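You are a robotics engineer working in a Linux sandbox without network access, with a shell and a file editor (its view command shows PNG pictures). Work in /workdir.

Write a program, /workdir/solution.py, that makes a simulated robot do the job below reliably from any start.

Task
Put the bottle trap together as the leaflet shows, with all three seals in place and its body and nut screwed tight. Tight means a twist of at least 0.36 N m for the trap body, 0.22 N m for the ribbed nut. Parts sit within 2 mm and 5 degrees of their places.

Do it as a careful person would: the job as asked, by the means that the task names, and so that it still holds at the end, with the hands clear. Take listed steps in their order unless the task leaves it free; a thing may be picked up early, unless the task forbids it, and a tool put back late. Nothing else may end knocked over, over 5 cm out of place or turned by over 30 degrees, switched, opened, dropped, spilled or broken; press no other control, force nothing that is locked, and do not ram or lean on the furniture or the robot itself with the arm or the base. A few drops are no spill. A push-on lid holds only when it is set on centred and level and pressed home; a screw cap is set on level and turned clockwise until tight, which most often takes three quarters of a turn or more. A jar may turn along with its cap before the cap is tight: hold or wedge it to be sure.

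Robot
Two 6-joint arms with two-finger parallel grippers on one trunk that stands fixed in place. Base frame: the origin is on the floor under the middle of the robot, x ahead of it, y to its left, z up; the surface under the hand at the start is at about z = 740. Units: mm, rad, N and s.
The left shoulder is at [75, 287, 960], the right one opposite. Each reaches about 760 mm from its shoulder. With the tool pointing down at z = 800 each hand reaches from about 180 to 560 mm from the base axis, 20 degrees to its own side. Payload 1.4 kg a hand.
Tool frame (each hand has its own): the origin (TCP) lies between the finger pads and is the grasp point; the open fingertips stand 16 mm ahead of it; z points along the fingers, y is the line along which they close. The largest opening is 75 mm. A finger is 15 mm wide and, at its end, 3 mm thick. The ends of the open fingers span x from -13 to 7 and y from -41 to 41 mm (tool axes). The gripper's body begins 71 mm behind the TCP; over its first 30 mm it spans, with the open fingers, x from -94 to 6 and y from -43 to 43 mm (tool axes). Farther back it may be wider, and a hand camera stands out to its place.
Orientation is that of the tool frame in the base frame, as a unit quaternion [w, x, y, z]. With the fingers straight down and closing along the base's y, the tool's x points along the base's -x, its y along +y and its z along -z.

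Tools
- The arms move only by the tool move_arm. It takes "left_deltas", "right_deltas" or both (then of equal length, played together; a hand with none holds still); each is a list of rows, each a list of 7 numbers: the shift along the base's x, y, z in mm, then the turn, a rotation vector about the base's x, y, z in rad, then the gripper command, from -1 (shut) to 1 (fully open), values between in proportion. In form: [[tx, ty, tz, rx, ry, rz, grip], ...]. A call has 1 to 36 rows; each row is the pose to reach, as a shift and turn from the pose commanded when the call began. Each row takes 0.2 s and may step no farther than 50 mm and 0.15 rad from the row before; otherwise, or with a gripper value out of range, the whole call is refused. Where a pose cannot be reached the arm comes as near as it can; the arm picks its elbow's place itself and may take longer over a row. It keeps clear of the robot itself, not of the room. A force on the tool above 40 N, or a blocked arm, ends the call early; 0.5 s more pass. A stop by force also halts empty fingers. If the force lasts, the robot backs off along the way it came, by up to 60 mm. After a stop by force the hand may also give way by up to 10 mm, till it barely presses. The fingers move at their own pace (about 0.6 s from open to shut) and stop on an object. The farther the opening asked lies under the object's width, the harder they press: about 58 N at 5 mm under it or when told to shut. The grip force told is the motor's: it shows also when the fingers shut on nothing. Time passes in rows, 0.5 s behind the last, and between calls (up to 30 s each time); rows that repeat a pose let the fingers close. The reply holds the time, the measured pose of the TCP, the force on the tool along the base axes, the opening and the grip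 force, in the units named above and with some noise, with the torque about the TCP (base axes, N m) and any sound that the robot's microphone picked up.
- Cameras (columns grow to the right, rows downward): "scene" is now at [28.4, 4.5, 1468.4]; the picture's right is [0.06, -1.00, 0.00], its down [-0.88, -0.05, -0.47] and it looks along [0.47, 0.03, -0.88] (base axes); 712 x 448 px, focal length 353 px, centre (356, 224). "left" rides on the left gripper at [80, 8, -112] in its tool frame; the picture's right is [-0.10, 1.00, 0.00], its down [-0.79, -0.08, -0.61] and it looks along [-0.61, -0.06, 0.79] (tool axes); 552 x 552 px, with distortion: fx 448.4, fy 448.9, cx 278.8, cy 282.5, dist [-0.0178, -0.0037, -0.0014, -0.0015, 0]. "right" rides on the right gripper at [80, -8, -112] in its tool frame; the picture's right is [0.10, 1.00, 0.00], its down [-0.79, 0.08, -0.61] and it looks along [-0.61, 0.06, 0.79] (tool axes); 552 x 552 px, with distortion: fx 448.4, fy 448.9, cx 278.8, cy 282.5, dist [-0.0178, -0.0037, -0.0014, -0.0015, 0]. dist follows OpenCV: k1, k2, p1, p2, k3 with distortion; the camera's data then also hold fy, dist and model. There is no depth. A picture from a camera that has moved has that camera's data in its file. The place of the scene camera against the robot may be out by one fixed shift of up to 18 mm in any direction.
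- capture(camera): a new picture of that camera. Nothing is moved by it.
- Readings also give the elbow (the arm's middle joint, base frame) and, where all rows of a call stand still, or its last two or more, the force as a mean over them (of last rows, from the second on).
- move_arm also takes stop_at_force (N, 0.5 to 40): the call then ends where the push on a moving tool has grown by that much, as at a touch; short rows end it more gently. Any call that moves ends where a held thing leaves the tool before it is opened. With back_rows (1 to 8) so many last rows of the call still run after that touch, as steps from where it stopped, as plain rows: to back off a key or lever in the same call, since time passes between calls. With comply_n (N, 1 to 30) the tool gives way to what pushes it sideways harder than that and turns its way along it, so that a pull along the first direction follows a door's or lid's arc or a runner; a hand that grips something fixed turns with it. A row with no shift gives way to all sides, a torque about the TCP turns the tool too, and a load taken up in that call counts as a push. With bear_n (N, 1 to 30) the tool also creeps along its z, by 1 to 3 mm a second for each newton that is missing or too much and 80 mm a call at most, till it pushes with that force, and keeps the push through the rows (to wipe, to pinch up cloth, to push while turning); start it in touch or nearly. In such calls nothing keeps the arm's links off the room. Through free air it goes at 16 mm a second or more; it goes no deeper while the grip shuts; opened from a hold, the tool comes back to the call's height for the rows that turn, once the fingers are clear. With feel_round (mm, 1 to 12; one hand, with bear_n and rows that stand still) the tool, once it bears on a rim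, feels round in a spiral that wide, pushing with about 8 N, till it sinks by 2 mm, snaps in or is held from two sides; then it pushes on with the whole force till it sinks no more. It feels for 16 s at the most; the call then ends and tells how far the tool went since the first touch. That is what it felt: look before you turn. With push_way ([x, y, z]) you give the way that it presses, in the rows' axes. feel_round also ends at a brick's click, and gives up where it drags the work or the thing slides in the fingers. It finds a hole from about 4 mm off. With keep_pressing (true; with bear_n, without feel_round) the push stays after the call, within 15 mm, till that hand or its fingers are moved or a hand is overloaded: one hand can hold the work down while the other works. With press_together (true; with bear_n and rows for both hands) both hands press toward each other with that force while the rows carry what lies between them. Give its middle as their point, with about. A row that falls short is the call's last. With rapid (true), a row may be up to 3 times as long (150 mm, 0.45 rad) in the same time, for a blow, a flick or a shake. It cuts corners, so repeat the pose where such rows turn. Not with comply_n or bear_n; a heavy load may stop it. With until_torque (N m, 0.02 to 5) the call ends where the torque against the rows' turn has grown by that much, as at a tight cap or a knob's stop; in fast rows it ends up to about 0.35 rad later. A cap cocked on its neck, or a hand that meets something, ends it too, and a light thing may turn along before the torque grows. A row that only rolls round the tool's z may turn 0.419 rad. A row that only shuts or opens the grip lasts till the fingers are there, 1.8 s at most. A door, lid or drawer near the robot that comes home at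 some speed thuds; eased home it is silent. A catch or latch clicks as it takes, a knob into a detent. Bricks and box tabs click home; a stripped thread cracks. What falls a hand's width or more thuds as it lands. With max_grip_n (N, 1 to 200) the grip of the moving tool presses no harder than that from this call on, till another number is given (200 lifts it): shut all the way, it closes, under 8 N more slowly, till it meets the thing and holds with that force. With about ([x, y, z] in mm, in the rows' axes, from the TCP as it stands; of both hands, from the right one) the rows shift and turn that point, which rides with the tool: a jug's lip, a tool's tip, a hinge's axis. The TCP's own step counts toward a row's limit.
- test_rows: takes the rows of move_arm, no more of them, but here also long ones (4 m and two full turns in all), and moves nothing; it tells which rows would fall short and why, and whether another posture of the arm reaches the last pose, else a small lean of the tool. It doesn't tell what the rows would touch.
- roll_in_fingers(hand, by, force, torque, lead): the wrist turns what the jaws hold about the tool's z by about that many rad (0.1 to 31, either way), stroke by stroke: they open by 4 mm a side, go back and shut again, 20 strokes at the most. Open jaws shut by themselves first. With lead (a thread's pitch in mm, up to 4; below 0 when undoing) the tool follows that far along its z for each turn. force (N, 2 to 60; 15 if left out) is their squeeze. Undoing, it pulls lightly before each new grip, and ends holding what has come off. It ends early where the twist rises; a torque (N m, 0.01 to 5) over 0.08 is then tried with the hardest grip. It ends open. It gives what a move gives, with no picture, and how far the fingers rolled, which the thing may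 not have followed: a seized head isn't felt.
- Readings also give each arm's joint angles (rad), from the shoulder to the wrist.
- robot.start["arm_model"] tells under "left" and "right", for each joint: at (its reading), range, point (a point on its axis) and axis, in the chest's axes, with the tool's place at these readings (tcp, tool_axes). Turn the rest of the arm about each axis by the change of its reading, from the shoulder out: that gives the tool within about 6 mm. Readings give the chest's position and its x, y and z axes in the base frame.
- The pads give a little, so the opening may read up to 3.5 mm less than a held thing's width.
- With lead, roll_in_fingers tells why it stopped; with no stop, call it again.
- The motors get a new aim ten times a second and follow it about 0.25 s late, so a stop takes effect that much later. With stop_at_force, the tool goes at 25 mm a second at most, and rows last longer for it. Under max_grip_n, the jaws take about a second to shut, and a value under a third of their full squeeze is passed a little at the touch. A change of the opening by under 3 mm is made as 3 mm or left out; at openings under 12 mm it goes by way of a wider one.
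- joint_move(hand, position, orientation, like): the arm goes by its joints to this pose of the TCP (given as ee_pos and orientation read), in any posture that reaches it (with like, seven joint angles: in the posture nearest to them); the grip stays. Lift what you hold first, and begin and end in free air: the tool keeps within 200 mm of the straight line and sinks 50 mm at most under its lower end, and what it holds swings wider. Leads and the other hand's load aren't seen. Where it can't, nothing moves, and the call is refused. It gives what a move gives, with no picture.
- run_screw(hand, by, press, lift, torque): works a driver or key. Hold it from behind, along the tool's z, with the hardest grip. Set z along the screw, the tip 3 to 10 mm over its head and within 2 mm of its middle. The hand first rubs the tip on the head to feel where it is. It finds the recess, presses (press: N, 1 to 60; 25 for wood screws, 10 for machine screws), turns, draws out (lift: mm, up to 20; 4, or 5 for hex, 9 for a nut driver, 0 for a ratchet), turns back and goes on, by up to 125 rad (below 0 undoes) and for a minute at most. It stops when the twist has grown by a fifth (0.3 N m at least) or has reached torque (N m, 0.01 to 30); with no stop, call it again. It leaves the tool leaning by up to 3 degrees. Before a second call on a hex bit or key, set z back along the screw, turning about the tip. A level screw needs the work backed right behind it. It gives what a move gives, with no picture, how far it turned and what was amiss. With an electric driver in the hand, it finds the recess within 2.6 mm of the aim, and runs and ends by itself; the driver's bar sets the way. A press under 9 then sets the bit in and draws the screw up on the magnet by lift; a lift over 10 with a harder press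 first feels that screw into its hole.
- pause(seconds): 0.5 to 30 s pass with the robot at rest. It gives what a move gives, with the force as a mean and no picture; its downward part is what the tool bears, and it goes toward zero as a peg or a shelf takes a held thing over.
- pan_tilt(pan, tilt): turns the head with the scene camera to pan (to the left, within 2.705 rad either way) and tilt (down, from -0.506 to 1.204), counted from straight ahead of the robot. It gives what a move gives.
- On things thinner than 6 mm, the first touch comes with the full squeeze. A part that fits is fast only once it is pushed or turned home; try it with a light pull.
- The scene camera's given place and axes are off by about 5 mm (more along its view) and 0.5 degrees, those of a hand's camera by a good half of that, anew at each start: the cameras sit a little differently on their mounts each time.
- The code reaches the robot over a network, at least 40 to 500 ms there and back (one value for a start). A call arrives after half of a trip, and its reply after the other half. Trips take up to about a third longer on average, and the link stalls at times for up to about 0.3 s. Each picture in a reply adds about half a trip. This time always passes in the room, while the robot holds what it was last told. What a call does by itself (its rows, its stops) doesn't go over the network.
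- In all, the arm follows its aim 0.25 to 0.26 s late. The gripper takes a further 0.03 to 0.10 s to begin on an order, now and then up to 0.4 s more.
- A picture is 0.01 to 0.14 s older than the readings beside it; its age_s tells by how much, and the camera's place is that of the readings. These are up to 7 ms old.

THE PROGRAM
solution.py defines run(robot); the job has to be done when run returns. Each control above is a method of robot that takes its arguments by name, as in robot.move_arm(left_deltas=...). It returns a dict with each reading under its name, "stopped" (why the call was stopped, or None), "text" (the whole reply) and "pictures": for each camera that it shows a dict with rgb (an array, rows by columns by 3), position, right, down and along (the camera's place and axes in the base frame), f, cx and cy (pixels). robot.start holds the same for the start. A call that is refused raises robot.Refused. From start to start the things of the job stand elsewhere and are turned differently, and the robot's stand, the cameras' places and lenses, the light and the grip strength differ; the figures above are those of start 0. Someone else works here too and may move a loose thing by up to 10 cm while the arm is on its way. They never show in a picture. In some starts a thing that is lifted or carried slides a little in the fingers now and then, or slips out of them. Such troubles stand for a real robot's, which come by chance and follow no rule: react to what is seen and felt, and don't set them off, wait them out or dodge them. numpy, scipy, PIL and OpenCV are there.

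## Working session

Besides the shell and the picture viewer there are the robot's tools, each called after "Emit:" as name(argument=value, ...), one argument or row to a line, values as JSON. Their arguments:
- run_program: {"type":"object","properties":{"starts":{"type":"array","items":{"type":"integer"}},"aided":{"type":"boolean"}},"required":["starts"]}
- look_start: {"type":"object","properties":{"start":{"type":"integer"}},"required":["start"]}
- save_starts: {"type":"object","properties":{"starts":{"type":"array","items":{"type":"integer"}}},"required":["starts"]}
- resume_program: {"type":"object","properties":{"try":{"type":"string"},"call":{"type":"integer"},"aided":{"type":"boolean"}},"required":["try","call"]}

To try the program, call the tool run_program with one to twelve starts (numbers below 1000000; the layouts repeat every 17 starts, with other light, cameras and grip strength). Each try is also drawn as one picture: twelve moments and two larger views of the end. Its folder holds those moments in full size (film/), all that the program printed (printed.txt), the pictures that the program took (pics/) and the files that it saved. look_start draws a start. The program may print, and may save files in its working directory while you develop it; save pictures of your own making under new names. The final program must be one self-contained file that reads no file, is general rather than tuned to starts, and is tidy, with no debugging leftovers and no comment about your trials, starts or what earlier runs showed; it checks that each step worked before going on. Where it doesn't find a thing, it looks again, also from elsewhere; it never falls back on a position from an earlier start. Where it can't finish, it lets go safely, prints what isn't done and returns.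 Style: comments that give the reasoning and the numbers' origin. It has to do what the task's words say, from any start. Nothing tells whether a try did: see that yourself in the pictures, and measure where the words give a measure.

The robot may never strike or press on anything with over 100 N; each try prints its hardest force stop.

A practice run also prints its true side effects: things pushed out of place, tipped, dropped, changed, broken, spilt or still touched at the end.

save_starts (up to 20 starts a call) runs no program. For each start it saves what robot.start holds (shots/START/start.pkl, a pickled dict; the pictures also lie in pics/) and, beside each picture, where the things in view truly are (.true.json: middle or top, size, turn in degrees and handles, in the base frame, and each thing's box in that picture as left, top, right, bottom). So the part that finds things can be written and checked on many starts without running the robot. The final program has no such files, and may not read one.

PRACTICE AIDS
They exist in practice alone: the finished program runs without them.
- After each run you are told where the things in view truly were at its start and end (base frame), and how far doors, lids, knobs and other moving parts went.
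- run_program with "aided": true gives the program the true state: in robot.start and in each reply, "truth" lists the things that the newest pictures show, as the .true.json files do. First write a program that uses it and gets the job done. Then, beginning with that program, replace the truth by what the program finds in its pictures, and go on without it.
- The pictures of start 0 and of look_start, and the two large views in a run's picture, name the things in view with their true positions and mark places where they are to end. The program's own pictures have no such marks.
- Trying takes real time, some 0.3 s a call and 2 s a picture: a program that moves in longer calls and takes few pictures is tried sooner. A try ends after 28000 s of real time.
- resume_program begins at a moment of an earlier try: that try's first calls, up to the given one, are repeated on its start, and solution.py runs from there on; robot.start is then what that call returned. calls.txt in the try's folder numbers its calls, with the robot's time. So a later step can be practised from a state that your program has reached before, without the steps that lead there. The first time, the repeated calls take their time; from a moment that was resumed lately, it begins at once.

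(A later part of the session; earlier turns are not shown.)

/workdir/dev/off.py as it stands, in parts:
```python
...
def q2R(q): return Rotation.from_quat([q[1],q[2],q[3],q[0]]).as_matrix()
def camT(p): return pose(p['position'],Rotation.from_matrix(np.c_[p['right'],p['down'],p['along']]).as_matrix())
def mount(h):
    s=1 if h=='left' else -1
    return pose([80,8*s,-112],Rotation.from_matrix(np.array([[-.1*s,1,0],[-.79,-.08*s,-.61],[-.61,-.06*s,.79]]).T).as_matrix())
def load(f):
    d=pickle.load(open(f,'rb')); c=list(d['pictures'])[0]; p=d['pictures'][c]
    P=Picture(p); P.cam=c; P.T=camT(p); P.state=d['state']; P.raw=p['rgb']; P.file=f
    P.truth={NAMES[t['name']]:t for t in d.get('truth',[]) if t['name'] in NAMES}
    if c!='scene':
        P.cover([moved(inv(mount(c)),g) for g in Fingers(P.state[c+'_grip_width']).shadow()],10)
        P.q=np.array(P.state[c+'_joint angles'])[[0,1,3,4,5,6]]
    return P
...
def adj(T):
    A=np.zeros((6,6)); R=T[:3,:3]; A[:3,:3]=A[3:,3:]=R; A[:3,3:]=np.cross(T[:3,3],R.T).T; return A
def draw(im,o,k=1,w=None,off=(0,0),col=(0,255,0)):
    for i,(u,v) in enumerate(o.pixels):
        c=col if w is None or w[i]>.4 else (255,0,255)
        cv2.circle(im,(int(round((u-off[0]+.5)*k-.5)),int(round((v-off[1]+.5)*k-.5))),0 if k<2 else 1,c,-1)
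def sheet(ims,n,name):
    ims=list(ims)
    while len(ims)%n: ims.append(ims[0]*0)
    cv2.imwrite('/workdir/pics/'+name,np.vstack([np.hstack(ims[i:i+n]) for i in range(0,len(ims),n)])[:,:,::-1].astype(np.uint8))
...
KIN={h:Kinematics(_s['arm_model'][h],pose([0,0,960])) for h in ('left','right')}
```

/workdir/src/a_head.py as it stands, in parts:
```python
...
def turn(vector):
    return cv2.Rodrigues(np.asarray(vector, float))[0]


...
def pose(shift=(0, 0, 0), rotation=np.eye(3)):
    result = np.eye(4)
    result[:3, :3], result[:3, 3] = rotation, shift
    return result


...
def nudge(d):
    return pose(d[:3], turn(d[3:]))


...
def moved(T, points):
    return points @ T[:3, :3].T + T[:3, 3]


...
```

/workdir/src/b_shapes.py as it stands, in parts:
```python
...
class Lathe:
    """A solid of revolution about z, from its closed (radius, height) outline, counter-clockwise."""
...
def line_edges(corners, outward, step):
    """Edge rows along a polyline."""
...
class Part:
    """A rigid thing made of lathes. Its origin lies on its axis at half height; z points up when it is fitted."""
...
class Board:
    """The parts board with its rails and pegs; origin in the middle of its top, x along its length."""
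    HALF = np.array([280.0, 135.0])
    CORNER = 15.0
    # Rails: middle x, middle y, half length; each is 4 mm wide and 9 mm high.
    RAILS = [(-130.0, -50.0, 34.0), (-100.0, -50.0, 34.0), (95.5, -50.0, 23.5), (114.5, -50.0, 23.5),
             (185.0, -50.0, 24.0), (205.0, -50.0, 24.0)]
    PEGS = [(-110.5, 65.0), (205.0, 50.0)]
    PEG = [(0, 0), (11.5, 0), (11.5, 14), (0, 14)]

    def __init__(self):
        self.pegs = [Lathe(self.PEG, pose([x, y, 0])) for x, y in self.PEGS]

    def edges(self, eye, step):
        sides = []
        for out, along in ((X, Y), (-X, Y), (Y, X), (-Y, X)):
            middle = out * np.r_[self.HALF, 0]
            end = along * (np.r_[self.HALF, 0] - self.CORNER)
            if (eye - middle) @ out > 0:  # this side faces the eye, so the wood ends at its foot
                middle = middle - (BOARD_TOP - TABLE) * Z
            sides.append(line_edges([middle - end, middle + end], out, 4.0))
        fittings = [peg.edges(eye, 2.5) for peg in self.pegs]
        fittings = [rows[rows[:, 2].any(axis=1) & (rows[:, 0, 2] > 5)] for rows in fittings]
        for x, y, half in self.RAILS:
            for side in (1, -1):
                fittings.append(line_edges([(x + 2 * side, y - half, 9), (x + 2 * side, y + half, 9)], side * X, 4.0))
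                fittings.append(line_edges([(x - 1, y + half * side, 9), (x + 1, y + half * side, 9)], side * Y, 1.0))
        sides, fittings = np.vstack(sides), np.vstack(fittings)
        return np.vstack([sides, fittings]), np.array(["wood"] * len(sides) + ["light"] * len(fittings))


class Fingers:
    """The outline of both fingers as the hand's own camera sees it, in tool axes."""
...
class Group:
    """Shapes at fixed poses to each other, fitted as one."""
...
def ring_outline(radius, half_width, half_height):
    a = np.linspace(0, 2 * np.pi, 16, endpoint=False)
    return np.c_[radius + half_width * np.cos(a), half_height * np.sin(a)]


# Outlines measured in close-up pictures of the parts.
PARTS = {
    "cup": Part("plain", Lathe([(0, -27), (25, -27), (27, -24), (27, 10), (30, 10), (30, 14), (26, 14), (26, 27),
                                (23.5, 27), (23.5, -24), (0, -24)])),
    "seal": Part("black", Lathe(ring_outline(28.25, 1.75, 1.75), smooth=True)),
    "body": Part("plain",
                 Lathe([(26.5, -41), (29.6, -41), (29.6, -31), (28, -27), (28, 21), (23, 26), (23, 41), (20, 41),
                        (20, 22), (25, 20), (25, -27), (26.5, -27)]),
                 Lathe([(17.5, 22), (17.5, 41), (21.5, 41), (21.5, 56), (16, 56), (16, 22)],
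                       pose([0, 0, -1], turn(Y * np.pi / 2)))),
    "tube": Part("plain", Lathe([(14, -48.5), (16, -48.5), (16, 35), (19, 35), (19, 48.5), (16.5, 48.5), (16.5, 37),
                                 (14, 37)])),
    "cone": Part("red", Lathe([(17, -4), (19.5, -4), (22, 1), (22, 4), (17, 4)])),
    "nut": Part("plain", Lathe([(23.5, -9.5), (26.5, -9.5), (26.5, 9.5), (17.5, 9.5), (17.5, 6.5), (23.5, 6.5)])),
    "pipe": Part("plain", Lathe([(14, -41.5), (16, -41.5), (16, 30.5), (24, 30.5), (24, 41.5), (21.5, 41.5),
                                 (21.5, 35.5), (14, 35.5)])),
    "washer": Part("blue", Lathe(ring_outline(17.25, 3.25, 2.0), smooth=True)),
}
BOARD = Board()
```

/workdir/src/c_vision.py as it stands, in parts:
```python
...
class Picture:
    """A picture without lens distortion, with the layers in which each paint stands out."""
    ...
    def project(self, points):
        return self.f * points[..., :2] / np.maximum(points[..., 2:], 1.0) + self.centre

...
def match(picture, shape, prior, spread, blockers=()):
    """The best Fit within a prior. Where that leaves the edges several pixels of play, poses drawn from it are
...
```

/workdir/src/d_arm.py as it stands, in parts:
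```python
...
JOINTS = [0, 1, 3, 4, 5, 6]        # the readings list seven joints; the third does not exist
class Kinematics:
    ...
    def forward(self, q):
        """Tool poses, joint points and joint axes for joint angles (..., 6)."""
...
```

```bash
cd /workdir; cat > dev/t7.py <<'EOF'
exec(open('/workdir/dev/off.py').read())
L=pickle.load(open('runs/007_start1/log.pkl','rb'))
K=KIN['left']
prev=None
for q,r,hold,tag in L:
    qr=np.array(r['left_joint angles'])[JOINTS]
    T,Pj,Aj=K.forward(qr)
    F=np.array(r['left_ft_force']);M=np.array(r['left_moment'])
    tau=np.cross(Aj,T[:3,3]-Pj)@F/1000+Aj@M
    if prev is not None: print(tag,hold,'dcmd',(q-prev[0])/DEG,'dread',(qr-prev[1])/DEG,'err',(qr-q)/DEG,'tau',tau)
    prev=q,qr
EOF
python dev/t7.py
```

```text
back 2 dcmd [-4.58  0.    0.    0.    0.    0.  ] dread [-4.47  0.11  0.23  0.06  0.    0.  ] err [ 0.24 -0.03  0.02  0.08  0.13  0.01] tau [ 0.2  -0.12 -0.09  0.01 -0.14  0.04]
out 0 dcmd [-4.58  0.    0.    0.    0.    0.  ] dread [-4.53  0.    0.   -0.06  0.06  0.11] err [ 0.29 -0.03  0.02  0.03  0.18  0.12] tau [-0.11 -0.44 -0.77 -0.35 -0.06  0.05]
back 2 dcmd [4.58 0.   0.   0.   0.   0.  ] dread [ 4.18  0.    0.    0.06 -0.06 -0.11] err [-0.11 -0.03  0.02  0.08  0.13  0.01] tau [-0.02 -0.42 -0.56 -0.2  -0.07  0.03]
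out 0 dcmd [0.   4.58 0.   0.   0.   0.  ] dread [ 0.    4.01  0.17 -0.06 -0.11  0.  ] err [-0.11 -0.6   0.2   0.03  0.01  0.01] tau [ 0.06 -0.08  0.13  0.21 -0.04  0.02]
back 2 dcmd [ 0.   -4.58  0.    0.    0.    0.  ] dread [ 0.   -3.61 -0.17  0.06 -0.11  0.  ] err [-0.11  0.38  0.02  0.08 -0.1   0.01] tau [ 0.2   0.4   0.32 -0.03 -0.04  0.04]
out 0 dcmd [ 0.   -4.58  0.    0.    0.    0.  ] dread [ 0.   -4.7  -0.11 -0.06  0.11  0.  ] err [-0.11  0.26 -0.09  0.03  0.01  0.01] tau [ 0.02 -0.14 -0.37 -0.27 -0.04  0.05]
back 2 dcmd [0.   4.58 0.   0.   0.   0.  ] dread [ 0.    4.13  0.23 -0.11  0.   -0.11] err [-0.11 -0.2   0.14 -0.09  0.01 -0.11] tau [ 0.15  0.26  0.57  0.36 -0.03 -0.04]
out 0 dcmd [0.   0.   4.58 0.   0.   0.  ] dread [0.   0.29 3.95 0.4  0.   0.  ] err [-0.11  0.09 -0.49  0.31  0.01 -0.11] tau [ 0.23 -0.1   0.35  0.42 -0.17 -0.06]
back 2 dcmd [ 0.    0.   -4.58  0.    0.    0.  ] dread [ 0.11  0.   -3.78 -0.29  0.11  0.11] err [0.01 0.09 0.31 0.03 0.13 0.01] tau [ 0.14  0.26  0.68  0.42 -0.03 -0.06]
out 0 dcmd [ 0.    0.   -4.58  0.    0.    0.  ] dread [ 0.    0.11 -5.1   0.29  0.    0.  ] err [ 0.01  0.2  -0.21  0.31  0.13  0.01] tau [ 0.29  0.28  1.41  1.06 -0.08 -0.11]
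back 2 dcmd [0.   0.   4.58 0.   0.   0.  ] dread [-0.11  0.    4.41 -0.11  0.   -0.17] err [-0.11  0.2  -0.38  0.2   0.13 -0.16] tau [ 0.   -0.39 -0.38 -0.01 -0.08  0.03]
out 0 dcmd [0.   0.   0.   4.58 0.   0.  ] dread [-0.06  0.    0.11  4.3  -0.23 -0.11] err [-0.16  0.2  -0.26 -0.09 -0.1  -0.28] tau [ 0.21  0.19  0.11 -0.09 -0.08  0.06]
back 2 dcmd [ 0.    0.    0.   -4.58  0.    0.  ] dread [ 0.17  0.    0.   -4.07  0.11  0.  ] err [ 0.01  0.2  -0.26  0.43  0.01 -0.28] tau [-0.27 -0.02  0.22  0.21  0.14 -0.04]
out 0 dcmd [ 0.    0.    0.   -4.58  0.    0.  ] dread [ 0.    0.    0.   -4.64  0.11  0.29] err [ 0.01  0.2  -0.26  0.37  0.13  0.01] tau [ 0.23 -0.4  -0.57 -0.2  -0.16  0.03]
back 2 dcmd [0.   0.   0.   4.58 0.   0.  ] dread [ 0.    0.    0.    4.24  0.   -0.11] err [ 0.01  0.2  -0.26  0.03  0.13 -0.11] tau [ 0.14  0.02 -0.13 -0.13 -0.04  0.  ]
out 0 dcmd [0.   0.   0.   0.   4.58 0.  ] dread [-0.11 -0.11  0.06  0.06  4.35  0.23] err [-0.11  0.09 -0.21  0.08 -0.1   0.12] tau [ 0.23  0.54  1.27  0.75 -0.09 -0.12]
back 2 dcmd [ 0.    0.    0.    0.   -4.58  0.  ] dread [ 0.23  0.    0.11  0.   -4.18 -0.11] err [ 0.12  0.09 -0.09  0.08  0.3   0.01] tau [-0.29  0.19  0.33  0.12  0.18 -0.01]
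out 0 dcmd [ 0.    0.    0.    0.   -4.58  0.  ] dread [-0.23  0.    0.    0.   -4.58 -0.11] err [-0.11  0.09 -0.09  0.08  0.3  -0.11] tau [ 0.28  0.48  1.43  0.87  0.07 -0.1 ]
back 2 dcmd [0.   0.   0.   0.   4.58 0.  ] dread [0.11 0.   0.   0.11 4.07 0.  ] err [ 0.01  0.09 -0.09  0.2  -0.22 -0.11] tau [ 0.1   0.13  0.14  0.   -0.04  0.02]
out 0 dcmd [0.   0.   0.   0.   0.   4.58] dread [ 0.    0.11 -0.17  0.23  0.23  4.3 ] err [ 0.01  0.2  -0.26  0.43  0.01 -0.39] tau [ 0.04  0.36  0.81  0.44  0.05 -0.09]
back 2 dcmd [ 0.    0.    0.    0.    0.   -4.58] dread [-0.11 -0.11  0.   -0.23  0.   -4.18] err [-0.11  0.09 -0.26  0.2   0.01  0.01] tau [-0.1  -0.06 -0.3  -0.21  0.02  0.05]
out 0 dcmd [ 0.    0.    0.    0.    0.   -4.58] dread [ 0.11  0.    0.    0.    0.   -4.3 ] err [ 0.01  0.09 -0.26  0.2   0.01  0.29] tau [ 0.3  -0.12 -0.45 -0.34 -0.22  0.11]
back 2 dcmd [0.   0.   0.   0.   0.   4.58] dread [-0.11  0.    0.17 -0.17  0.    3.78] err [-0.11  0.09 -0.09  0.03  0.01 -0.51] tau [-0.12 -0.09 -0.33 -0.21  0.08  0.01]
rand 0 dcmd [ 0.05  0.12  0.05 -0.2   0.14  0.07] dread [ 0.11  0.    0.   -0.23  0.    0.23] err [-0.04 -0.03 -0.14 -0.01 -0.12 -0.35] tau [ 0.33 -0.08 -0.07  0.03 -0.17 -0.02]
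rand 2 dcmd [-0.23  0.2   0.13  0.18 -0.03  0.2 ] dread [-0.11  0.17  0.    0.29  0.17  0.17] err [ 0.07 -0.06 -0.27  0.1   0.08 -0.37] tau [ 0.27 -0.03  0.37  0.38 -0.07 -0.07]
rand 0 dcmd [-1.05 -0.34 -0.78  0.9   0.03 -0.52] dread [-0.86 -0.06 -0.29  0.74  0.   -0.06] err [ 0.26  0.22  0.22 -0.06  0.05  0.09] tau [ 0.13  0.61  0.8   0.2   0.01 -0.  ]
rand 2 dcmd [ 0.25 -0.03  0.18 -0.31  0.15  0.23] dread [ 0.06  0.06  0.   -0.11  0.    0.06] err [ 0.07  0.31  0.04  0.13 -0.1  -0.08] tau [-0.12  0.18  0.28  0.08  0.06 -0.02]
rand 0 dcmd [-0.79 -0.74  0.06 -0.34 -0.    0.09] dread [-0.8  -0.57 -0.23 -0.4   0.    0.  ] err [ 0.06  0.48 -0.24  0.08 -0.1  -0.18] tau [ 0.14 -0.65 -2.2  -1.48 -0.23  0.22]
rand 2 dcmd [ 3.71 -1.43 -0.46  2.99  0.88  0.97] dread [ 3.5  -1.49 -0.17  2.69  0.92  1.09] err [-0.15  0.42  0.04 -0.22 -0.07 -0.06] tau [ 0.11  0.22  0.08 -0.13 -0.04 -0.03]
rand 0 dcmd [-0.66  0.42  0.27 -0.95 -0.54 -0.42] dread [-0.29  0.06  0.11 -0.52 -0.4  -0.4 ] err [ 0.22  0.06 -0.12  0.21  0.06 -0.05] tau [ 0.04  0.26  1.06  0.77  0.05 -0.08]
rand 2 dcmd [-0.41  0.16  0.13 -0.64 -0.18 -0.39] dread [-0.52  0.11  0.   -0.46 -0.17 -0.34] err [ 0.11  0.01 -0.24  0.4   0.07 -0.  ] tau [ 0.16 -0.25 -0.12  0.11 -0.11  0.01]
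rand 0 dcmd [ 0.63  1.83  0.61 -1.72  0.96 -0.82] dread [ 0.4   1.49  0.8  -2.12  0.74 -0.63] err [-0.12 -0.33 -0.05 -0.   -0.15  0.19] tau [-0.13 -0.17 -0.64 -0.43  0.    0.07]
rand 2 dcmd [-0.32 -0.22  0.08  0.02 -0.61  0.13] dread [-0.06  0.    0.    0.11 -0.29  0.11] err [ 0.14 -0.11 -0.13  0.09  0.18  0.18] tau [ 0.03 -0.09 -0.09  0.01 -0.06  0.04]
rand 0 dcmd [-0.33  0.12 -0.47 -0.42 -0.16 -0.05] dread [-0.23  0.34 -0.34 -0.11 -0.17 -0.29] err [ 0.25  0.11  0.    0.4   0.17 -0.06] tau [ 0.34  0.63  2.27  1.59  0.04 -0.3 ]
rand 2 dcmd [ 0.1   1.11 -2.41  0.53  1.64 -0.29] dread [-0.11  0.86 -2.41  0.11  1.26 -0.11] err [ 0.03 -0.14  0.01 -0.02 -0.21  0.12] tau [ 0.09  0.23  0.67  0.45 -0.07 -0.02]
rand 0 dcmd [-0.41 -0.25  0.82  0.12 -0.74  0.02] dread [-0.4   0.    0.52  0.   -0.46 -0.11] err [ 0.04  0.11 -0.3  -0.14  0.07 -0.01] tau [ 0.29 -0.26 -0.3  -0.11 -0.16  0.01]
rand 2 dcmd [-0.21 -0.46  0.85  0.03 -1.12 -0.24] dread [-0.06 -0.06  0.92  0.06 -0.8  -0.17] err [ 0.19  0.52 -0.23 -0.11  0.38  0.06] tau [ 0.11 -0.02 -0.5  -0.44 -0.05  0.07]
rand 0 dcmd [ 1.23  0.87 -0.68 -0.06  0.54  1.01] dread [ 0.69  0.06 -0.11  0.    0.    0.69] err [-0.35 -0.3   0.33 -0.05 -0.16 -0.26] tau [ 0.12  0.5   1.8   1.28  0.14 -0.27]
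rand 2 dcmd [-0.34 -0.37  0.47 -0.08 -0.13 -0.33] dread [-0.11  0.    0.    0.    0.    0.  ] err [-0.13  0.07 -0.14  0.03 -0.02  0.07] tau [ 0.29  0.02 -0.02 -0.01 -0.18  0.04]
rand 0 dcmd [-0.42 -0.28 -0.23  0.12 -0.51  0.45] dread [-0.11 -0.06  0.    0.11 -0.29  0.11] err [ 0.18  0.3   0.08  0.03  0.2  -0.27] tau [ 0.24  0.51  1.21  0.67  0.03 -0.14]
rand 2 dcmd [-0.43  0.79  2.24  0.52 -1.41 -2.3 ] dread [-0.4   0.4   1.72  0.52 -1.2  -1.83] err [ 0.21 -0.09 -0.44  0.02  0.41  0.2 ] tau [ 0.14  0.12  0.45  0.33 -0.03 -0.03]
rand 0 dcmd [ 0.15 -0.47 -0.36 -0.19  0.3   0.79] dread [ 0.    0.   -0.11  0.11  0.    0.4 ] err [ 0.06  0.37 -0.19  0.32  0.11 -0.18] tau [-0.05  0.42  0.84  0.41  0.16 -0.1 ]
rand 2 dcmd [-0.14 -0.3  -0.44  0.04 -0.18  0.69] dread [-0.06  0.   -0.29  0.    0.    0.69] err [ 0.14  0.68 -0.04  0.28  0.29 -0.19] tau [-0.08  0.25  0.23 -0.03  0.12 -0.05]
rand 0 dcmd [ 2.17 -2.51 -3.72  0.76  4.11 -1.28] dread [ 1.78 -2.64 -3.5   0.46  3.5  -0.69] err [-0.25  0.55  0.18 -0.02 -0.33  0.41] tau [-0.37  0.81  1.    0.27  0.26 -0.09]
rand 2 dcmd [-0.95  0.62  0.97 -0.47 -1.    0.68] dread [-0.57  0.    0.46 -0.4  -0.52  0.11] err [ 0.13 -0.07 -0.33  0.05  0.15 -0.16] tau [-0.   -0.3  -0.28 -0.05  0.01 -0.01]
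rand 0 dcmd [-0.64  0.46  0.73 -0.59 -0.77  0.02] dread [-0.63  0.63  0.63 -0.29 -0.69  0.  ] err [ 0.14  0.1  -0.43  0.35  0.24 -0.17] tau [ 0.19  0.61  1.78  1.16  0.04 -0.14]
rand 2 dcmd [-0.28 -1.48 -1.05  2.11 -0.49  0.31] dread [-0.17 -1.15 -0.4   1.49 -0.52  0.4 ] err [ 0.24  0.43  0.22 -0.27  0.22 -0.08] tau [ 0.18  0.19  0.1  -0.04 -0.02 -0.  ]
rand 0 dcmd [-0.13  0.59  0.87 -0.64 -0.22  0.13] dread [-0.11  0.11  0.29 -0.29 -0.11  0.17] err [ 0.26 -0.04 -0.36  0.09  0.32 -0.04] tau [-0.05 -0.36 -0.09  0.21  0.05 -0.06]
rand 2 dcmd [ 0.17  0.24  0.22 -0.87 -0.35  0.91] dread [ 0.    0.29  0.11 -0.52 -0.46  0.74] err [ 0.09  0.   -0.46  0.44  0.22 -0.21] tau [ 0.07 -0.18  0.13  0.28 -0.02 -0.04]
rand 0 dcmd [-1.98  0.64 -2.63 -0.25  1.26 -0.37] dread [-1.89  0.74 -2.18 -0.46  0.86 -0.11] err [ 0.18  0.1  -0.01  0.24 -0.18  0.05] tau [ 0.07  0.16  0.67  0.44 -0.04 -0.04]
rand 2 dcmd [ 0.28  0.25  1.47 -0.08 -0.17  0.13] dread [ 0.17  0.17  0.97 -0.23  0.    0.  ] err [ 0.07  0.03 -0.51  0.09 -0.   -0.08] tau [-0.43 -0.24 -0.23 -0.02  0.18 -0.02]
rand 0 dcmd [ 0.06  0.09  0.89 -0.11 -0.43  0.13] dread [ 0.11  0.11  0.92  0.   -0.11  0.  ] err [ 0.13  0.06 -0.48  0.2   0.31 -0.21] tau [ 0.05 -0.31 -0.62 -0.32 -0.06  0.04]
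rand 2 dcmd [-2.23  1.36 -0.21 -1.88  0.67  2.  ] dread [-2.29  1.09  0.17 -1.72  0.34  1.89] err [ 0.06 -0.21 -0.11  0.36 -0.01 -0.32] tau [-0.04  0.13  0.39  0.27  0.06 -0.06]
rand 0 dcmd [ 1.02 -0.27  0.58  0.87 -0.36 -0.75] dread [ 0.8   0.    0.29  0.52 -0.23 -0.29] err [-0.15  0.06 -0.4  -0.    0.11  0.15] tau [-0.46 -0.05 -0.45 -0.36  0.23  0.07]
rand 2 dcmd [ 0.33 -0.18 -0.08  0.25 -0.57  0.14] dread [ 0.29 -0.11  0.34  0.   -0.46  0.  ] err [-0.19  0.13  0.02 -0.25  0.22  0.01] tau [ 0.18 -0.18 -0.24 -0.05 -0.11  0.02]
rand 0 dcmd [ 1.98 -4.23  0.63 -2.32  1.45 -0.14] dread [ 1.89 -3.95  0.17 -1.66  0.97  0.  ] err [-0.29  0.4  -0.43  0.41 -0.26  0.15] tau [-0.13 -0.26 -0.57 -0.29  0.    0.07]
rand 2 dcmd [ 0.03  0.95  0.65  1.11 -0.81 -0.3 ] dread [ 0.23  0.34  0.69  0.57 -0.29 -0.23] err [-0.09 -0.2  -0.4  -0.12  0.26  0.22] tau [ 0.19 -0.12 -0.2  -0.11 -0.12  0.04]
rand 0 dcmd [-0.33  0.81 -0.32  1.22 -0.79 -0.38] dread [-0.11  0.92  0.11  1.32 -1.03 -0.8 ] err [ 0.13 -0.1   0.04 -0.02  0.03 -0.2 ] tau [-0.45 -0.33 -1.61 -1.22  0.16  0.12]
rand 2 dcmd [ 0.79 -0.39 -0.08 -0.74 -0.37 -1.9 ] dread [ 0.52  0.   -0.11 -0.63 -0.17 -1.49] err [-0.14  0.29  0.    0.09  0.22  0.21] tau [-0.18 -0.08 -1.33 -1.12  0.01  0.23]
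rand 0 dcmd [-0.27  0.67  0.25  0.34 -0.1   0.54] dread [ 0.    0.29  0.11  0.29 -0.11  0.23] err [ 0.12 -0.09 -0.13  0.04  0.21 -0.09] tau [ 0.18  0.47  1.81  1.24  0.   -0.22]
rand 2 dcmd [-0.25  0.44 -0.04  0.02 -0.53  0.47] dread [-0.23  0.4   0.11  0.   -0.4   0.46] err [ 0.14 -0.13  0.02  0.02  0.34 -0.1 ] tau [ 0.16 -0.18 -0.04  0.12 -0.12  0.  ]
rand 0 dcmd [-1.76 -0.75  0.78  0.83 -0.47 -2.91] dread [-1.78 -0.4   0.8   0.4  -0.52 -2.58] err [ 0.13  0.22  0.04 -0.4   0.29  0.22] tau [-0.04 -0.29 -1.49 -1.16 -0.1   0.27]
rand 2 dcmd [ 0.55  0.63 -0.21  0.09  0.17  0.82] dread [0.29 0.   0.   0.23 0.   0.17] err [-0.13 -0.4   0.25 -0.27  0.12 -0.43] tau [-0.03  0.06  0.14  0.1   0.03 -0.  ]
rand 0 dcmd [ 0.36  0.33  0.15 -0.7   0.95  0.51] dread [ 0.4  0.4  0.  -0.4  0.8  0.8] err [-0.09 -0.33  0.1   0.03 -0.02 -0.13] tau [ 0.01 -0.35 -1.3  -0.89 -0.16  0.12]
rand 2 dcmd [-2.1   1.23 -0.51  0.64 -0.57  0.5 ] dread [-1.78  1.55 -0.69  0.69 -0.4   0.4 ] err [ 0.23 -0.02 -0.08  0.07  0.15 -0.23] tau [ 0.16  0.33  0.64  0.33 -0.01 -0.04]
rand 0 dcmd [ 0.88 -0.18  0.28 -0.11 -0.02  0.45] dread [ 0.69  0.    0.   -0.11  0.11  0.52] err [ 0.04  0.16 -0.36  0.07  0.28 -0.17] tau [ 0.12  0.07  0.54  0.43 -0.01 -0.1 ]
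rand 2 dcmd [ 0.76 -0.1  -0.25  0.24 -0.59 -0.11] dread [ 0.57  0.    0.    0.11 -0.57  0.11] err [-0.14  0.26 -0.1  -0.06  0.3   0.05] tau [ 0.13 -0.1  -0.12 -0.04 -0.09  0.03]
rand 0 dcmd [ 0.41 -2.02  0.21 -0.16  1.64 -1.03] dread [ 0.63 -1.6  -0.11  0.    1.26 -0.69] err [ 0.08  0.68 -0.43  0.1  -0.08  0.39] tau [-0.62 -0.22 -1.53 -1.22  0.23  0.07]
rand 2 dcmd [ 0.13  0.68 -0.26  0.44 -0.3   0.54] dread [-0.11 -0.11  0.17  0.11 -0.17  0.  ] err [-0.17 -0.11  0.01 -0.22  0.05 -0.15] tau [-0.03  0.25  0.31  0.07  0.07  0.  ]
rand 0 dcmd [ 0.53  0.41 -0.53  0.09  0.23  0.31] dread [ 0.69  0.17 -0.4   0.17  0.29  0.46] err [-0.01 -0.34  0.13 -0.14  0.1   0.01] tau [ 0.09  0.23  0.87  0.58  0.06 -0.14]
rand 2 dcmd [-0.39  1.03 -1.02  0.47  0.12 -0.62] dread [-0.29  1.32 -1.2   0.52 -0.11 -0.57] err [ 0.09 -0.05 -0.05 -0.1  -0.13  0.05] tau [-0.03  0.12  0.45  0.3   0.06 -0.03]
rand 0 dcmd [-0.06 -0.04  0.52 -0.18 -0.19  0.7 ] dread [0.   0.11 0.23 0.11 0.   0.4 ] err [ 0.16  0.1  -0.34  0.2   0.06 -0.25] tau [ 0.3   0.35  0.68  0.29 -0.08 -0.09]
rand 2 dcmd [ 0.22  0.11  0.18 -0.01  0.56  0.25] dread [ 0.   -0.11  0.4  -0.23  0.23  0.17] err [-0.06 -0.12 -0.12 -0.02 -0.27 -0.32] tau [ 0.19 -0.4  -0.57 -0.21 -0.17  0.05]
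```

```bash
cd /workdir; cat > dev/t8.py <<'EOF'
exec(open('/workdir/dev/off.py').read())
KIT=Group([(BOARD,np.eye(4)),(PARTS['seal'],pose([-115,-50,10.85])),(PARTS['cone'],pose([105,-50,13.2])),(PARTS['washer'],pose([195,-50,11.25]))])
S=np.array([1,1,1,DEG,DEG,DEG]); K=KIN['left']
out=[]
for f in sorted(glob.glob('runs/007_start1/cap*pkl')):
    P=load(f); W=pose([345,-24,750],turn(Z*-84*DEG))
    Tr=pose(P.state['left_ee_pos'],q2R(P.state['left_orientation']))
    if not out:
        T0=inv(P.T)@W; A=adj(inv(T0)); C=A@np.diag(np.r_[[12]*3,[3*DEG]*3]**2)@A.T
        F=match(P,KIT,T0,C); first=F.pose; Pf=P.T; im=P.rgb.copy(); draw(im,F.outline,w=F.weight); sheet([im],1,'a.png')
    T0=inv(P.T)@Pf@first; A=adj(inv(T0)); C=A@np.diag(np.r_[[3]*3,[1*DEG]*3]**2)@A.T
    F=match(P,KIT,T0,C)
    true=W@inv(F.pose)@inv(mount('left'))
    Tc=P.T@inv(mount('left')); Tq=K.forward(P.q)[0]
    out.append([gap(Tr,true)/S,gap(Tc,true)/S,gap(Tq,true)/S])
    print(f[-10:],F.count,'%.2f'%F.quality,out[-1][0],out[-1][1],gap(Tr,Tc)/S,gap(Tq,Tr)/S)
print(np.std(out,0)); print(np.sqrt(np.diag(adj(mount('left')@F.pose)@np.linalg.inv(F.info)@adj(mount('left')@F.pose).T))/S)
EOF
python dev/t8.py
```

```text
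ft_j01.pkl 450 0.59 [-3.57  2.29  2.51 -3.31 -1.39  1.  ] [-3.21  2.61  1.71 -3.41 -1.37  1.12] [-0.36 -0.33  0.8   0.1  -0.03 -0.12] [-0.47 -0.11 -0.37  0.02 -0.06 -0.  ]
t_j0-1.pkl 453 0.59 [-4.98  3.57  3.   -3.12 -1.44  0.98] [-4.33  4.14  2.22 -3.21 -1.39  0.96] [-0.64 -0.57  0.78  0.09 -0.05  0.02] [ 0.02 -0.14 -0.37  0.02 -0.06 -0.12]
ft_j11.pkl 448 0.59 [-4.79  2.55  2.67 -3.33 -1.49  0.83] [-4.04  3.02  1.92 -3.37 -1.39  0.94] [-0.76 -0.47  0.76  0.05 -0.11 -0.1 ] [ 0.05 -0.12  0.09 -0.03 -0.02  0.11]
t_j1-1.pkl 458 0.60 [-4.51  2.53  2.77 -3.4  -1.47  0.9 ] [-4.05  2.85  1.86 -3.38 -1.4   0.96] [-0.47 -0.33  0.91 -0.02 -0.07 -0.06] [ 0.19 -0.04 -0.37  0.11 -0.01 -0.  ]
ft_j21.pkl 450 0.59 [-4.76  3.65  3.12 -3.13 -1.49  0.96] [-4.06  4.32  2.41 -3.18 -1.44  1.01] [-0.7  -0.67  0.71  0.05 -0.06 -0.04] [-0.17 -0.24 -0.16  0.07 -0.03 -0.  ]
t_j2-1.pkl 452 0.59 [-3.87  2.23  2.47 -3.46 -1.52  0.96] [-3.25  2.66  1.73 -3.46 -1.41  1.05] [-0.62 -0.43  0.74 -0.   -0.11 -0.09] [ 0.36 -0.06 -0.1   0.09  0.09  0.05]
ft_j31.pkl 453 0.60 [-4.07  3.18  2.7  -3.2  -1.45  0.97] [-3.81  3.43  1.84 -3.31 -1.38  1.04] [-0.26 -0.26  0.86  0.11 -0.07 -0.07] [-0.15 -0.06 -0.16 -0.05  0.02 -0.06]
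t_j3-1.pkl 449 0.60 [-4.16  2.53  2.76 -3.36 -1.49  1.  ] [-3.75  3.11  1.87 -3.4  -1.39  1.04] [-0.41 -0.59  0.9   0.04 -0.1  -0.04] [ 0.02  0.02 -0.32  0.04  0.01 -0.  ]
ft_j41.pkl 453 0.60 [-4.74  3.17  2.85 -3.15 -1.51  0.95] [-4.26  3.69  2.07 -3.26 -1.48  1.02] [-0.49 -0.52  0.77  0.12 -0.02 -0.07] [-0.13  0.38  0.11 -0.1  -0.03 -0.  ]
t_j4-1.pkl 453 0.59 [-3.92  2.59  2.4  -3.36 -1.43  0.91] [-3.31  2.79  1.91 -3.4  -1.35  1.02] [-0.61 -0.2   0.5   0.04 -0.08 -0.1 ] [-0.39 -0.2  -0.03  0.02 -0.06 -0.  ]
ft_j51.pkl 454 0.60 [-3.89  2.57  2.64 -3.4  -1.5   1.03] [-3.41  3.01  1.92 -3.4  -1.41  1.03] [-0.47 -0.44  0.73  0.   -0.09 -0.  ] [ 0.39 -0.13  0.09  0.02  0.12 -0.  ]
t_j5-1.pkl 447 0.60 [-3.61  2.34  2.5  -3.42 -1.46  1.08] [-3.53  2.85  2.02 -3.43 -1.33  1.07] [-0.07 -0.5   0.49  0.   -0.12  0.01] [ 0.   -0.04  0.25  0.02  0.12 -0.06]
[[0.47 0.47 0.21 0.12 0.04 0.06]
 [0.38 0.55 0.19 0.09 0.04 0.05]
 [0.52 0.5  0.24 0.1  0.06 0.05]]
[0.2  0.31 0.29 0.08 0.08 0.04]
```

```bash
cd /workdir; python dev/t4.py 2>&1 | tail -16; python - <<'EOF'
import re
s=open('/workdir/src/b_shapes.py').read()
i=s.index('# Outlines measured')
s=s[:i]+'''# Outlines measured in close-up pictures of the parts.
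PARTS = {
    "cup": Part("plain", Lathe([(0, -27), (25, -27), (27.4, -23), (28, 12), (30, 12), (30, 15.7), (26.2, 15.7),
                                (26.2, 26.8), (23.3, 26.8), (23.3, -24), (0, -24)])),
    "seal": Part("black", Lathe(ring_outline(28.35, 1.7, 1.7), smooth=True)),
    "body": Part("plain",
                 Lathe([(27.4, -41), (29.3, -41), (29.9, -32), (27.6, -25), (27.6, 21.3), (22.3, 27), (22.3, 41.2),
                        (20.5, 41.2), (20.5, 22), (25.1, 20), (25.1, -27.5), (27.4, -27.5)]),
                 Lathe([(17, 22), (17, 40), (20.5, 40), (20.5, 55.8), (14.5, 55.8), (14.5, 22)],
                       pose([0, 0, -2.5], turn(Y * np.pi / 2)))),
    "tube": Part("plain", Lathe([(13.5, -48.4), (15.9, -48.4), (15.9, 36.5), (18.8, 36.5), (18.8, 48.3), (16.8, 48.3),
                                 (16.8, 38), (13.5, 38)])),
    "cone": Part("red", Lathe([(16.5, -3.8), (18.5, -3.8), (22, 0.8), (22, 3.7), (16.5, 3.7)])),
    "nut": Part("plain", Lathe([(23.2, -9.3), (26.5, -9.3), (26.2, 9.1), (17, 9.1), (17, 6.5), (23.2, 6.5)])),
    "pipe": Part("plain", Lathe([(13.3, -41.4), (15.9, -41.4), (15.9, 31.5), (24, 31.5), (24, 41.3), (21.4, 41.3),
                                 (21.4, 35.2), (13.3, 35.2)])),
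    "washer": Part("blue", Lathe(ring_outline(17.1, 3.3, 2.25), smooth=True)),
}
BOARD = Board()
'''
s=s.replace("HALF = np.array([280.0, 135.0])","HALF = np.array([280.2, 135.2])")
s=s.replace('''            if (eye - middle) @ out > 0:  # this side faces the eye, so the wood ends at its foot
                middle = middle - (BOARD_TOP - TABLE) * Z
''','''            # The edges are rounded: the wood ends near the foot of a side that faces the eye, else near its top.
            middle = middle - (7.6 if (eye - middle) @ out > 0 else 1.5) * Z
''')
s=s.replace("PEGS = [(-110.5, 65.0), (205.0, 50.0)]","PEGS = [(-110.2, 64.2), (204.7, 49.7)]").replace("PEG = [(0, 0), (11.5, 0), (11.5, 14), (0, 14)]","PEG = [(0, 0), (11.6, 0), (11.6, 13.7), (0, 13.7)]")
s=s.replace("each is 4 mm wide and 9 mm high","each is 4.6 mm wide and 9 mm high")
s=s.replace('''                fittings.append(line_edges([(x + 2 * side, y - half, 9), (x + 2 * side, y + half, 9)], side * X, 4.0))
''','''                flank = x + 2.3 * side
                fittings.append(line_edges([(flank, y - half, 8.8), (flank, y + half, 8.8)], side * X, 4.0))
''').replace("[(x - 1, y + half * side, 9), (x + 1, y + half * side, 9)]","[(x - 1, y + half * side, 8.8), (x + 1, y + half * side, 8.8)]")
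open('/workdir/src/b_shapes.py','w').write(s)
EOF
cat > dev/t9.py <<'EOF'
exec(open('/workdir/dev/off.py').read())
S=np.array([1,1,1,DEG,DEG,DEG]); ims=[]
for h in ('left','right'):
  E=[];M=[]
  for k in range(17):
    s=pickle.load(open(f'shots/{k}/start.pkl','rb')); p=s['pictures'][h]
    P=Picture(p); Tr=pose(s[h+'_ee_pos'],q2R(s[h+'_orientation']))
    M.append(gap(mount(h),inv(Tr)@camT(p))/S)
    T0=inv(mount(h)); A=adj(mount(h)); C=A@np.diag(np.r_[[3]*3,[.4*DEG]*3]**2)@A.T
    F=match(P,Fingers(s[h+'_grip_width']),T0,C)
    E.append(gap(T0,F.pose)/S); print(h,k,s[h+'_grip_width'],F.count,'%.2f'%F.quality,E[-1],np.sqrt(np.diag(np.linalg.inv(F.info+np.linalg.inv(C))))/S)
    if k<3: im=(255*(P.rgb/255)**.6).astype(np.uint8); draw(im,F.outline,w=F.weight); ims.append(im)
  print(np.mean(E,0),np.std(E,0),'given',np.mean(M,0),np.std(M,0))
sheet(ims,3,'a.png')
EOF
python dev/t9.py
```

```text
base+grav 004_start1 left cost 18.1 
  off [ 0.22 -0.63  0.5   0.76  1.83 -0.7 ] mount [-0.66  0.72  0.47  0.07 -0.1   0.  ] 
  base [ 8.06 -3.7  -1.76 -0.08 -1.6  -0.33] grav [-0.    0.09  0.19  0.49  1.3  -0.  ]
  rms [1.2  0.84 0.94 0.21 0.29 0.17]
base+grav 004_start1 right cost 25.4 
  off [-0.    0.29  0.77  1.78  1.39 -5.07] mount [-1.19 -0.95 -1.42 -0.28 -0.24 -0.18] 
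  base [ 7.05  6.57 -4.06  0.15 -1.65 -0.  ] grav [-0.    0.06 -0.04  0.74  0.74 -0.  ]
  rms [0.78 0.83 0.53 0.2  0.15 0.15]
base+grav 006_start12 left cost 3.5 
  off [ 0.42  0.09 -0.12 -0.2   1.33 -2.15] mount [-0.66  0.66 -1.58  0.04 -0.05  0.07] 
  base [ 1.61 -2.3  -0.28  0.23 -0.77 -0.19] grav [-0.    0.04  0.09  0.29  0.03  0.  ]
  rms [0.34 0.95 0.38 0.3  0.17 0.16]
base+grav 006_start12 right cost 18.7 
  off [-0.64  0.15  0.33  0.23 -2.02  2.09] mount [ 0.53 -1.04  2.42 -0.24  0.08  0.08] 
  base [ 0.24 -1.39 -2.47 -0.15 -0.88 -0.41] grav [ 0.    0.    0.05  0.52 -0.35  0.  ]
  rms [0.66 0.73 0.92 0.23 0.21 0.15]
left 0 75.0 150 0.81 [-0.39  0.43 -0.71 -0.19 -1.29  0.12] [0.07 0.09 0.14 0.13 0.13 0.18]
left 1 75.0 150 0.87 [ 0.17  1.25 -0.52 -0.03 -1.23 -0.09] [0.06 0.08 0.14 0.12 0.12 0.16]
left 2 74.9 150 0.87 [ 0.46  0.7  -5.34 -0.25 -1.    0.38] [0.06 0.08 0.13 0.11 0.12 0.15]
left 3 75.0 150 0.87 [ 0.52  2.17  1.04 -0.06 -0.87 -0.07] [0.06 0.08 0.14 0.12 0.12 0.16]
left 4 75.0 150 0.86 [ 2.06  1.89 -0.75 -0.07 -1.25  0.4 ] [0.06 0.08 0.14 0.13 0.12 0.16]
left 5 75.0 150 0.87 [ 1.86 -0.62 -1.81 -0.09 -1.07  0.17] [0.06 0.08 0.13 0.12 0.12 0.15]
left 6 74.9 150 0.82 [-1.61 -0.58  3.81  0.03 -1.26  0.23] [0.07 0.08 0.15 0.12 0.12 0.16]
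left 7 74.9 150 0.87 [ 1.52  1.    0.85  0.21 -1.01  0.29] [0.06 0.08 0.14 0.12 0.12 0.16]
left 8 75.0 150 0.87 [-1.72 -1.46  0.78  0.1  -1.33  0.53] [0.07 0.08 0.14 0.12 0.12 0.16]
left 9 75.0 150 0.89 [ 1.04  0.3  -0.51 -0.07 -1.24  0.06] [0.06 0.08 0.14 0.12 0.12 0.16]
left 10 74.9 150 0.83 [ 4.39  0.12 -4.89  0.   -1.19  0.15] [0.06 0.08 0.13 0.12 0.12 0.15]
left 11 74.9 150 0.88 [ 1.1   1.22  1.11 -0.06 -1.08 -0.14] [0.06 0.08 0.14 0.12 0.12 0.16]
left 12 75.0 150 0.87 [-0.67  1.57  0.24  0.15 -1.3   0.13] [0.06 0.08 0.14 0.12 0.12 0.16]
left 13 74.9 150 0.87 [-2.73  4.57 -4.12 -0.29 -1.66 -0.13] [0.06 0.08 0.13 0.11 0.12 0.15]
left 14 75.1 150 0.81 [ 0.05 -1.19  0.18  0.14 -1.02 -0.15] [0.07 0.08 0.15 0.12 0.12 0.16]
left 15 74.9 150 0.87 [ 3.18 -0.86 -0.29 -0.26 -1.05  0.13] [0.06 0.08 0.14 0.12 0.12 0.16]
left 16 75.1 150 0.88 [-3.47 -2.47  3.42  0.22 -1.04  0.21] [0.07 0.08 0.15 0.12 0.13 0.16]
[ 0.34  0.47 -0.44 -0.03 -1.17  0.13] [1.97 1.6  2.44 0.15 0.18 0.19] given [-0.33 -0.52  0.76 -0.08  0.08 -0.13] [0.57 0.46 0.27 0.06 0.06 0.08]
right 0 75.0 150 0.82 [ 3.73 -1.27 -2.03  0.02 -1.05 -0.48] [0.06 0.09 0.15 0.13 0.13 0.18]
right 1 75.0 150 0.86 [-0.28  2.12 -0.22 -0.36 -1.02 -0.08] [0.06 0.08 0.14 0.12 0.12 0.16]
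right 2 74.9 150 0.86 [ 1.15  2.89  3.59 -0.18 -1.05 -0.34] [0.07 0.08 0.14 0.13 0.12 0.16]
right 3 75.0 150 0.88 [ 3.46 -0.11 -0.84 -0.03 -1.07 -0.26] [0.06 0.08 0.13 0.12 0.12 0.16]
right 4 75.0 150 0.84 [ 5.14 -0.03 -7.26 -0.33 -1.24 -0.06] [0.06 0.08 0.12 0.12 0.11 0.15]
right 5 75.0 150 0.87 [ 0.13  2.66 -0.32 -0.04 -1.27 -0.23] [0.06 0.08 0.14 0.12 0.12 0.15]
right 6 74.9 150 0.81 [ 0.75 -2.32  4.36 -0.09 -1.09  0.04] [0.06 0.08 0.15 0.13 0.12 0.16]
right 7 74.9 150 0.84 [-0.97  0.15 -2.64 -0.42 -1.4  -0.13] [0.06 0.08 0.13 0.12 0.12 0.15]
right 8 75.0 150 0.87 [-4.7   2.63  1.98  0.05 -1.18 -0.15] [0.07 0.08 0.15 0.11 0.13 0.16]
right 9 75.0 150 0.83 [ 0.51  2.49 -0.08 -0.15 -1.05 -0.31] [0.07 0.08 0.15 0.12 0.12 0.16]
right 10 74.9 150 0.87 [ 2.92 -0.08  1.8   0.06 -1.11  0.04] [0.06 0.08 0.14 0.13 0.12 0.16]
right 11 74.9 150 0.81 [ 1.78  0.   -3.84 -0.34 -1.09 -0.22] [0.06 0.08 0.14 0.12 0.12 0.15]
right 12 75.0 150 0.85 [ 1.44 -0.81 -3.46  0.08 -0.98 -0.2 ] [0.06 0.08 0.13 0.12 0.12 0.15]
right 13 74.9 150 0.83 [-0.24 -2.43 -0.61 -0.06 -1.26 -0.23] [0.06 0.08 0.14 0.12 0.12 0.16]
right 14 75.1 150 0.87 [ 2.65 -2.32 -3.2   0.1  -1.18 -0.25] [0.06 0.08 0.13 0.12 0.12 0.15]
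right 15 74.9 150 0.86 [ 3.72 -2.76 -2.51 -0.27 -1.14 -0.04] [0.06 0.08 0.13 0.12 0.12 0.15]
right 16 75.1 150 0.87 [-0.15 -0.13 -1.74 -0.2  -1.08 -0.23] [0.06 0.08 0.14 0.12 0.12 0.15]
[ 1.24  0.04 -1.   -0.13 -1.13 -0.18] [2.25 1.87 2.8  0.17 0.11 0.13] given [ 0.14 -0.32  0.21 -0.11 -0.05  0.14] [0.61 0.49 0.33 0.06 0.06 0.04]
```

View /workdir/pics/a.png

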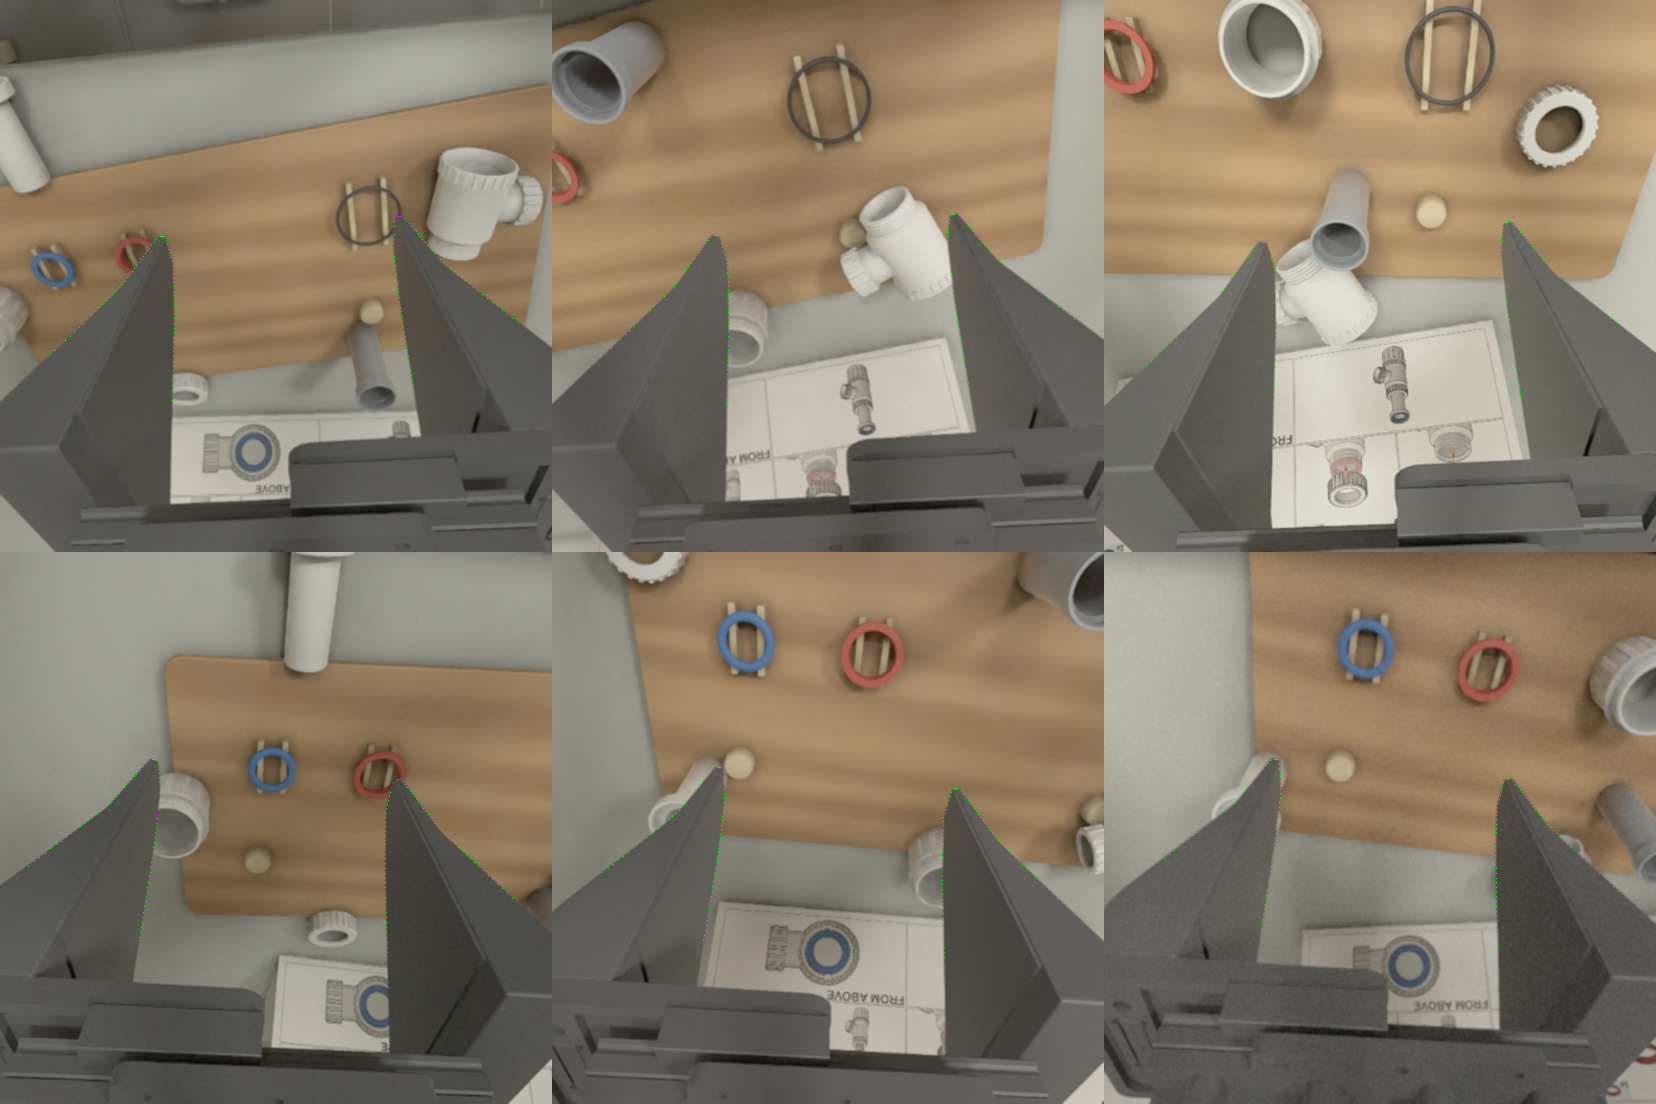

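```bash
cd /workdir; cat > dev/t10.py <<'EOF'
exec(open('/workdir/dev/off.py').read())
N=nudge(np.r_[0.85,0,-0.95,0,-1.16*DEG,0])
for L in (Fingers.PAD_SIDE,Fingers.BACK_SIDE,[(6, 0.8, 15.5)]): print(moved(N,np.array(L,float)).round(1).tolist())
ims=[]
for f in sorted(glob.glob('runs/00[2346]*/cap*scene*pkl'))[:2]+['shots/1/start.pkl','shots/8/start.pkl']:
    d=pickle.load(open(f,'rb')); p=d['pictures']['scene']; print(f,p['position'],p['f'])
    P=Picture(p); T=camT(p); im=cv2.resize((255*(p['rgb']/255)**.55).astype(np.uint8),None,fx=1.3,fy=1.3)
    for z,c in ((890,(255,0,0)),):
      for x in range(100,260,20):
        for y in (-400,-200,0,200,400):
            u=(P.project(moved(inv(T),np.array([x,y,z])))+.5)*1.3
            cv2.circle(im,tuple(int(a) for a in u),2,c if x!=180 else (0,255,0),-1)
    ims.append(im)
sheet(ims,2,'a.png')
EOF
python dev/t10.py
```

```text
[[6.0, 0.1, 14.2], [-5.5, 0.1, 13.9], [-15.7, 0.2, 2.2], [-26.5, 0.8, -9.5], [-36.2, 1.4, -21.7]]
[[6.5, 2.7, 14.2], [6.7, 4.1, 7.2], [6.8, 5.4, -0.8], [7.1, 7.4, -11.8], [7.3, 12.0, -24.8], [7.6, 17.2, -38.8]]
[[6.5, 0.8, 14.7]]
runs/003_start3/cap_001_scene.pkl [  19.3   16.7 1462.7] 272.5
runs/004_start1/cap_001_scene.pkl [  27.    -0.  1467.1] 325.0
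shots/1/start.pkl [  23.7  -18.8 1466.4] 325.0
shots/8/start.pkl [  24.8  -10.  1465.8] 303.9
```

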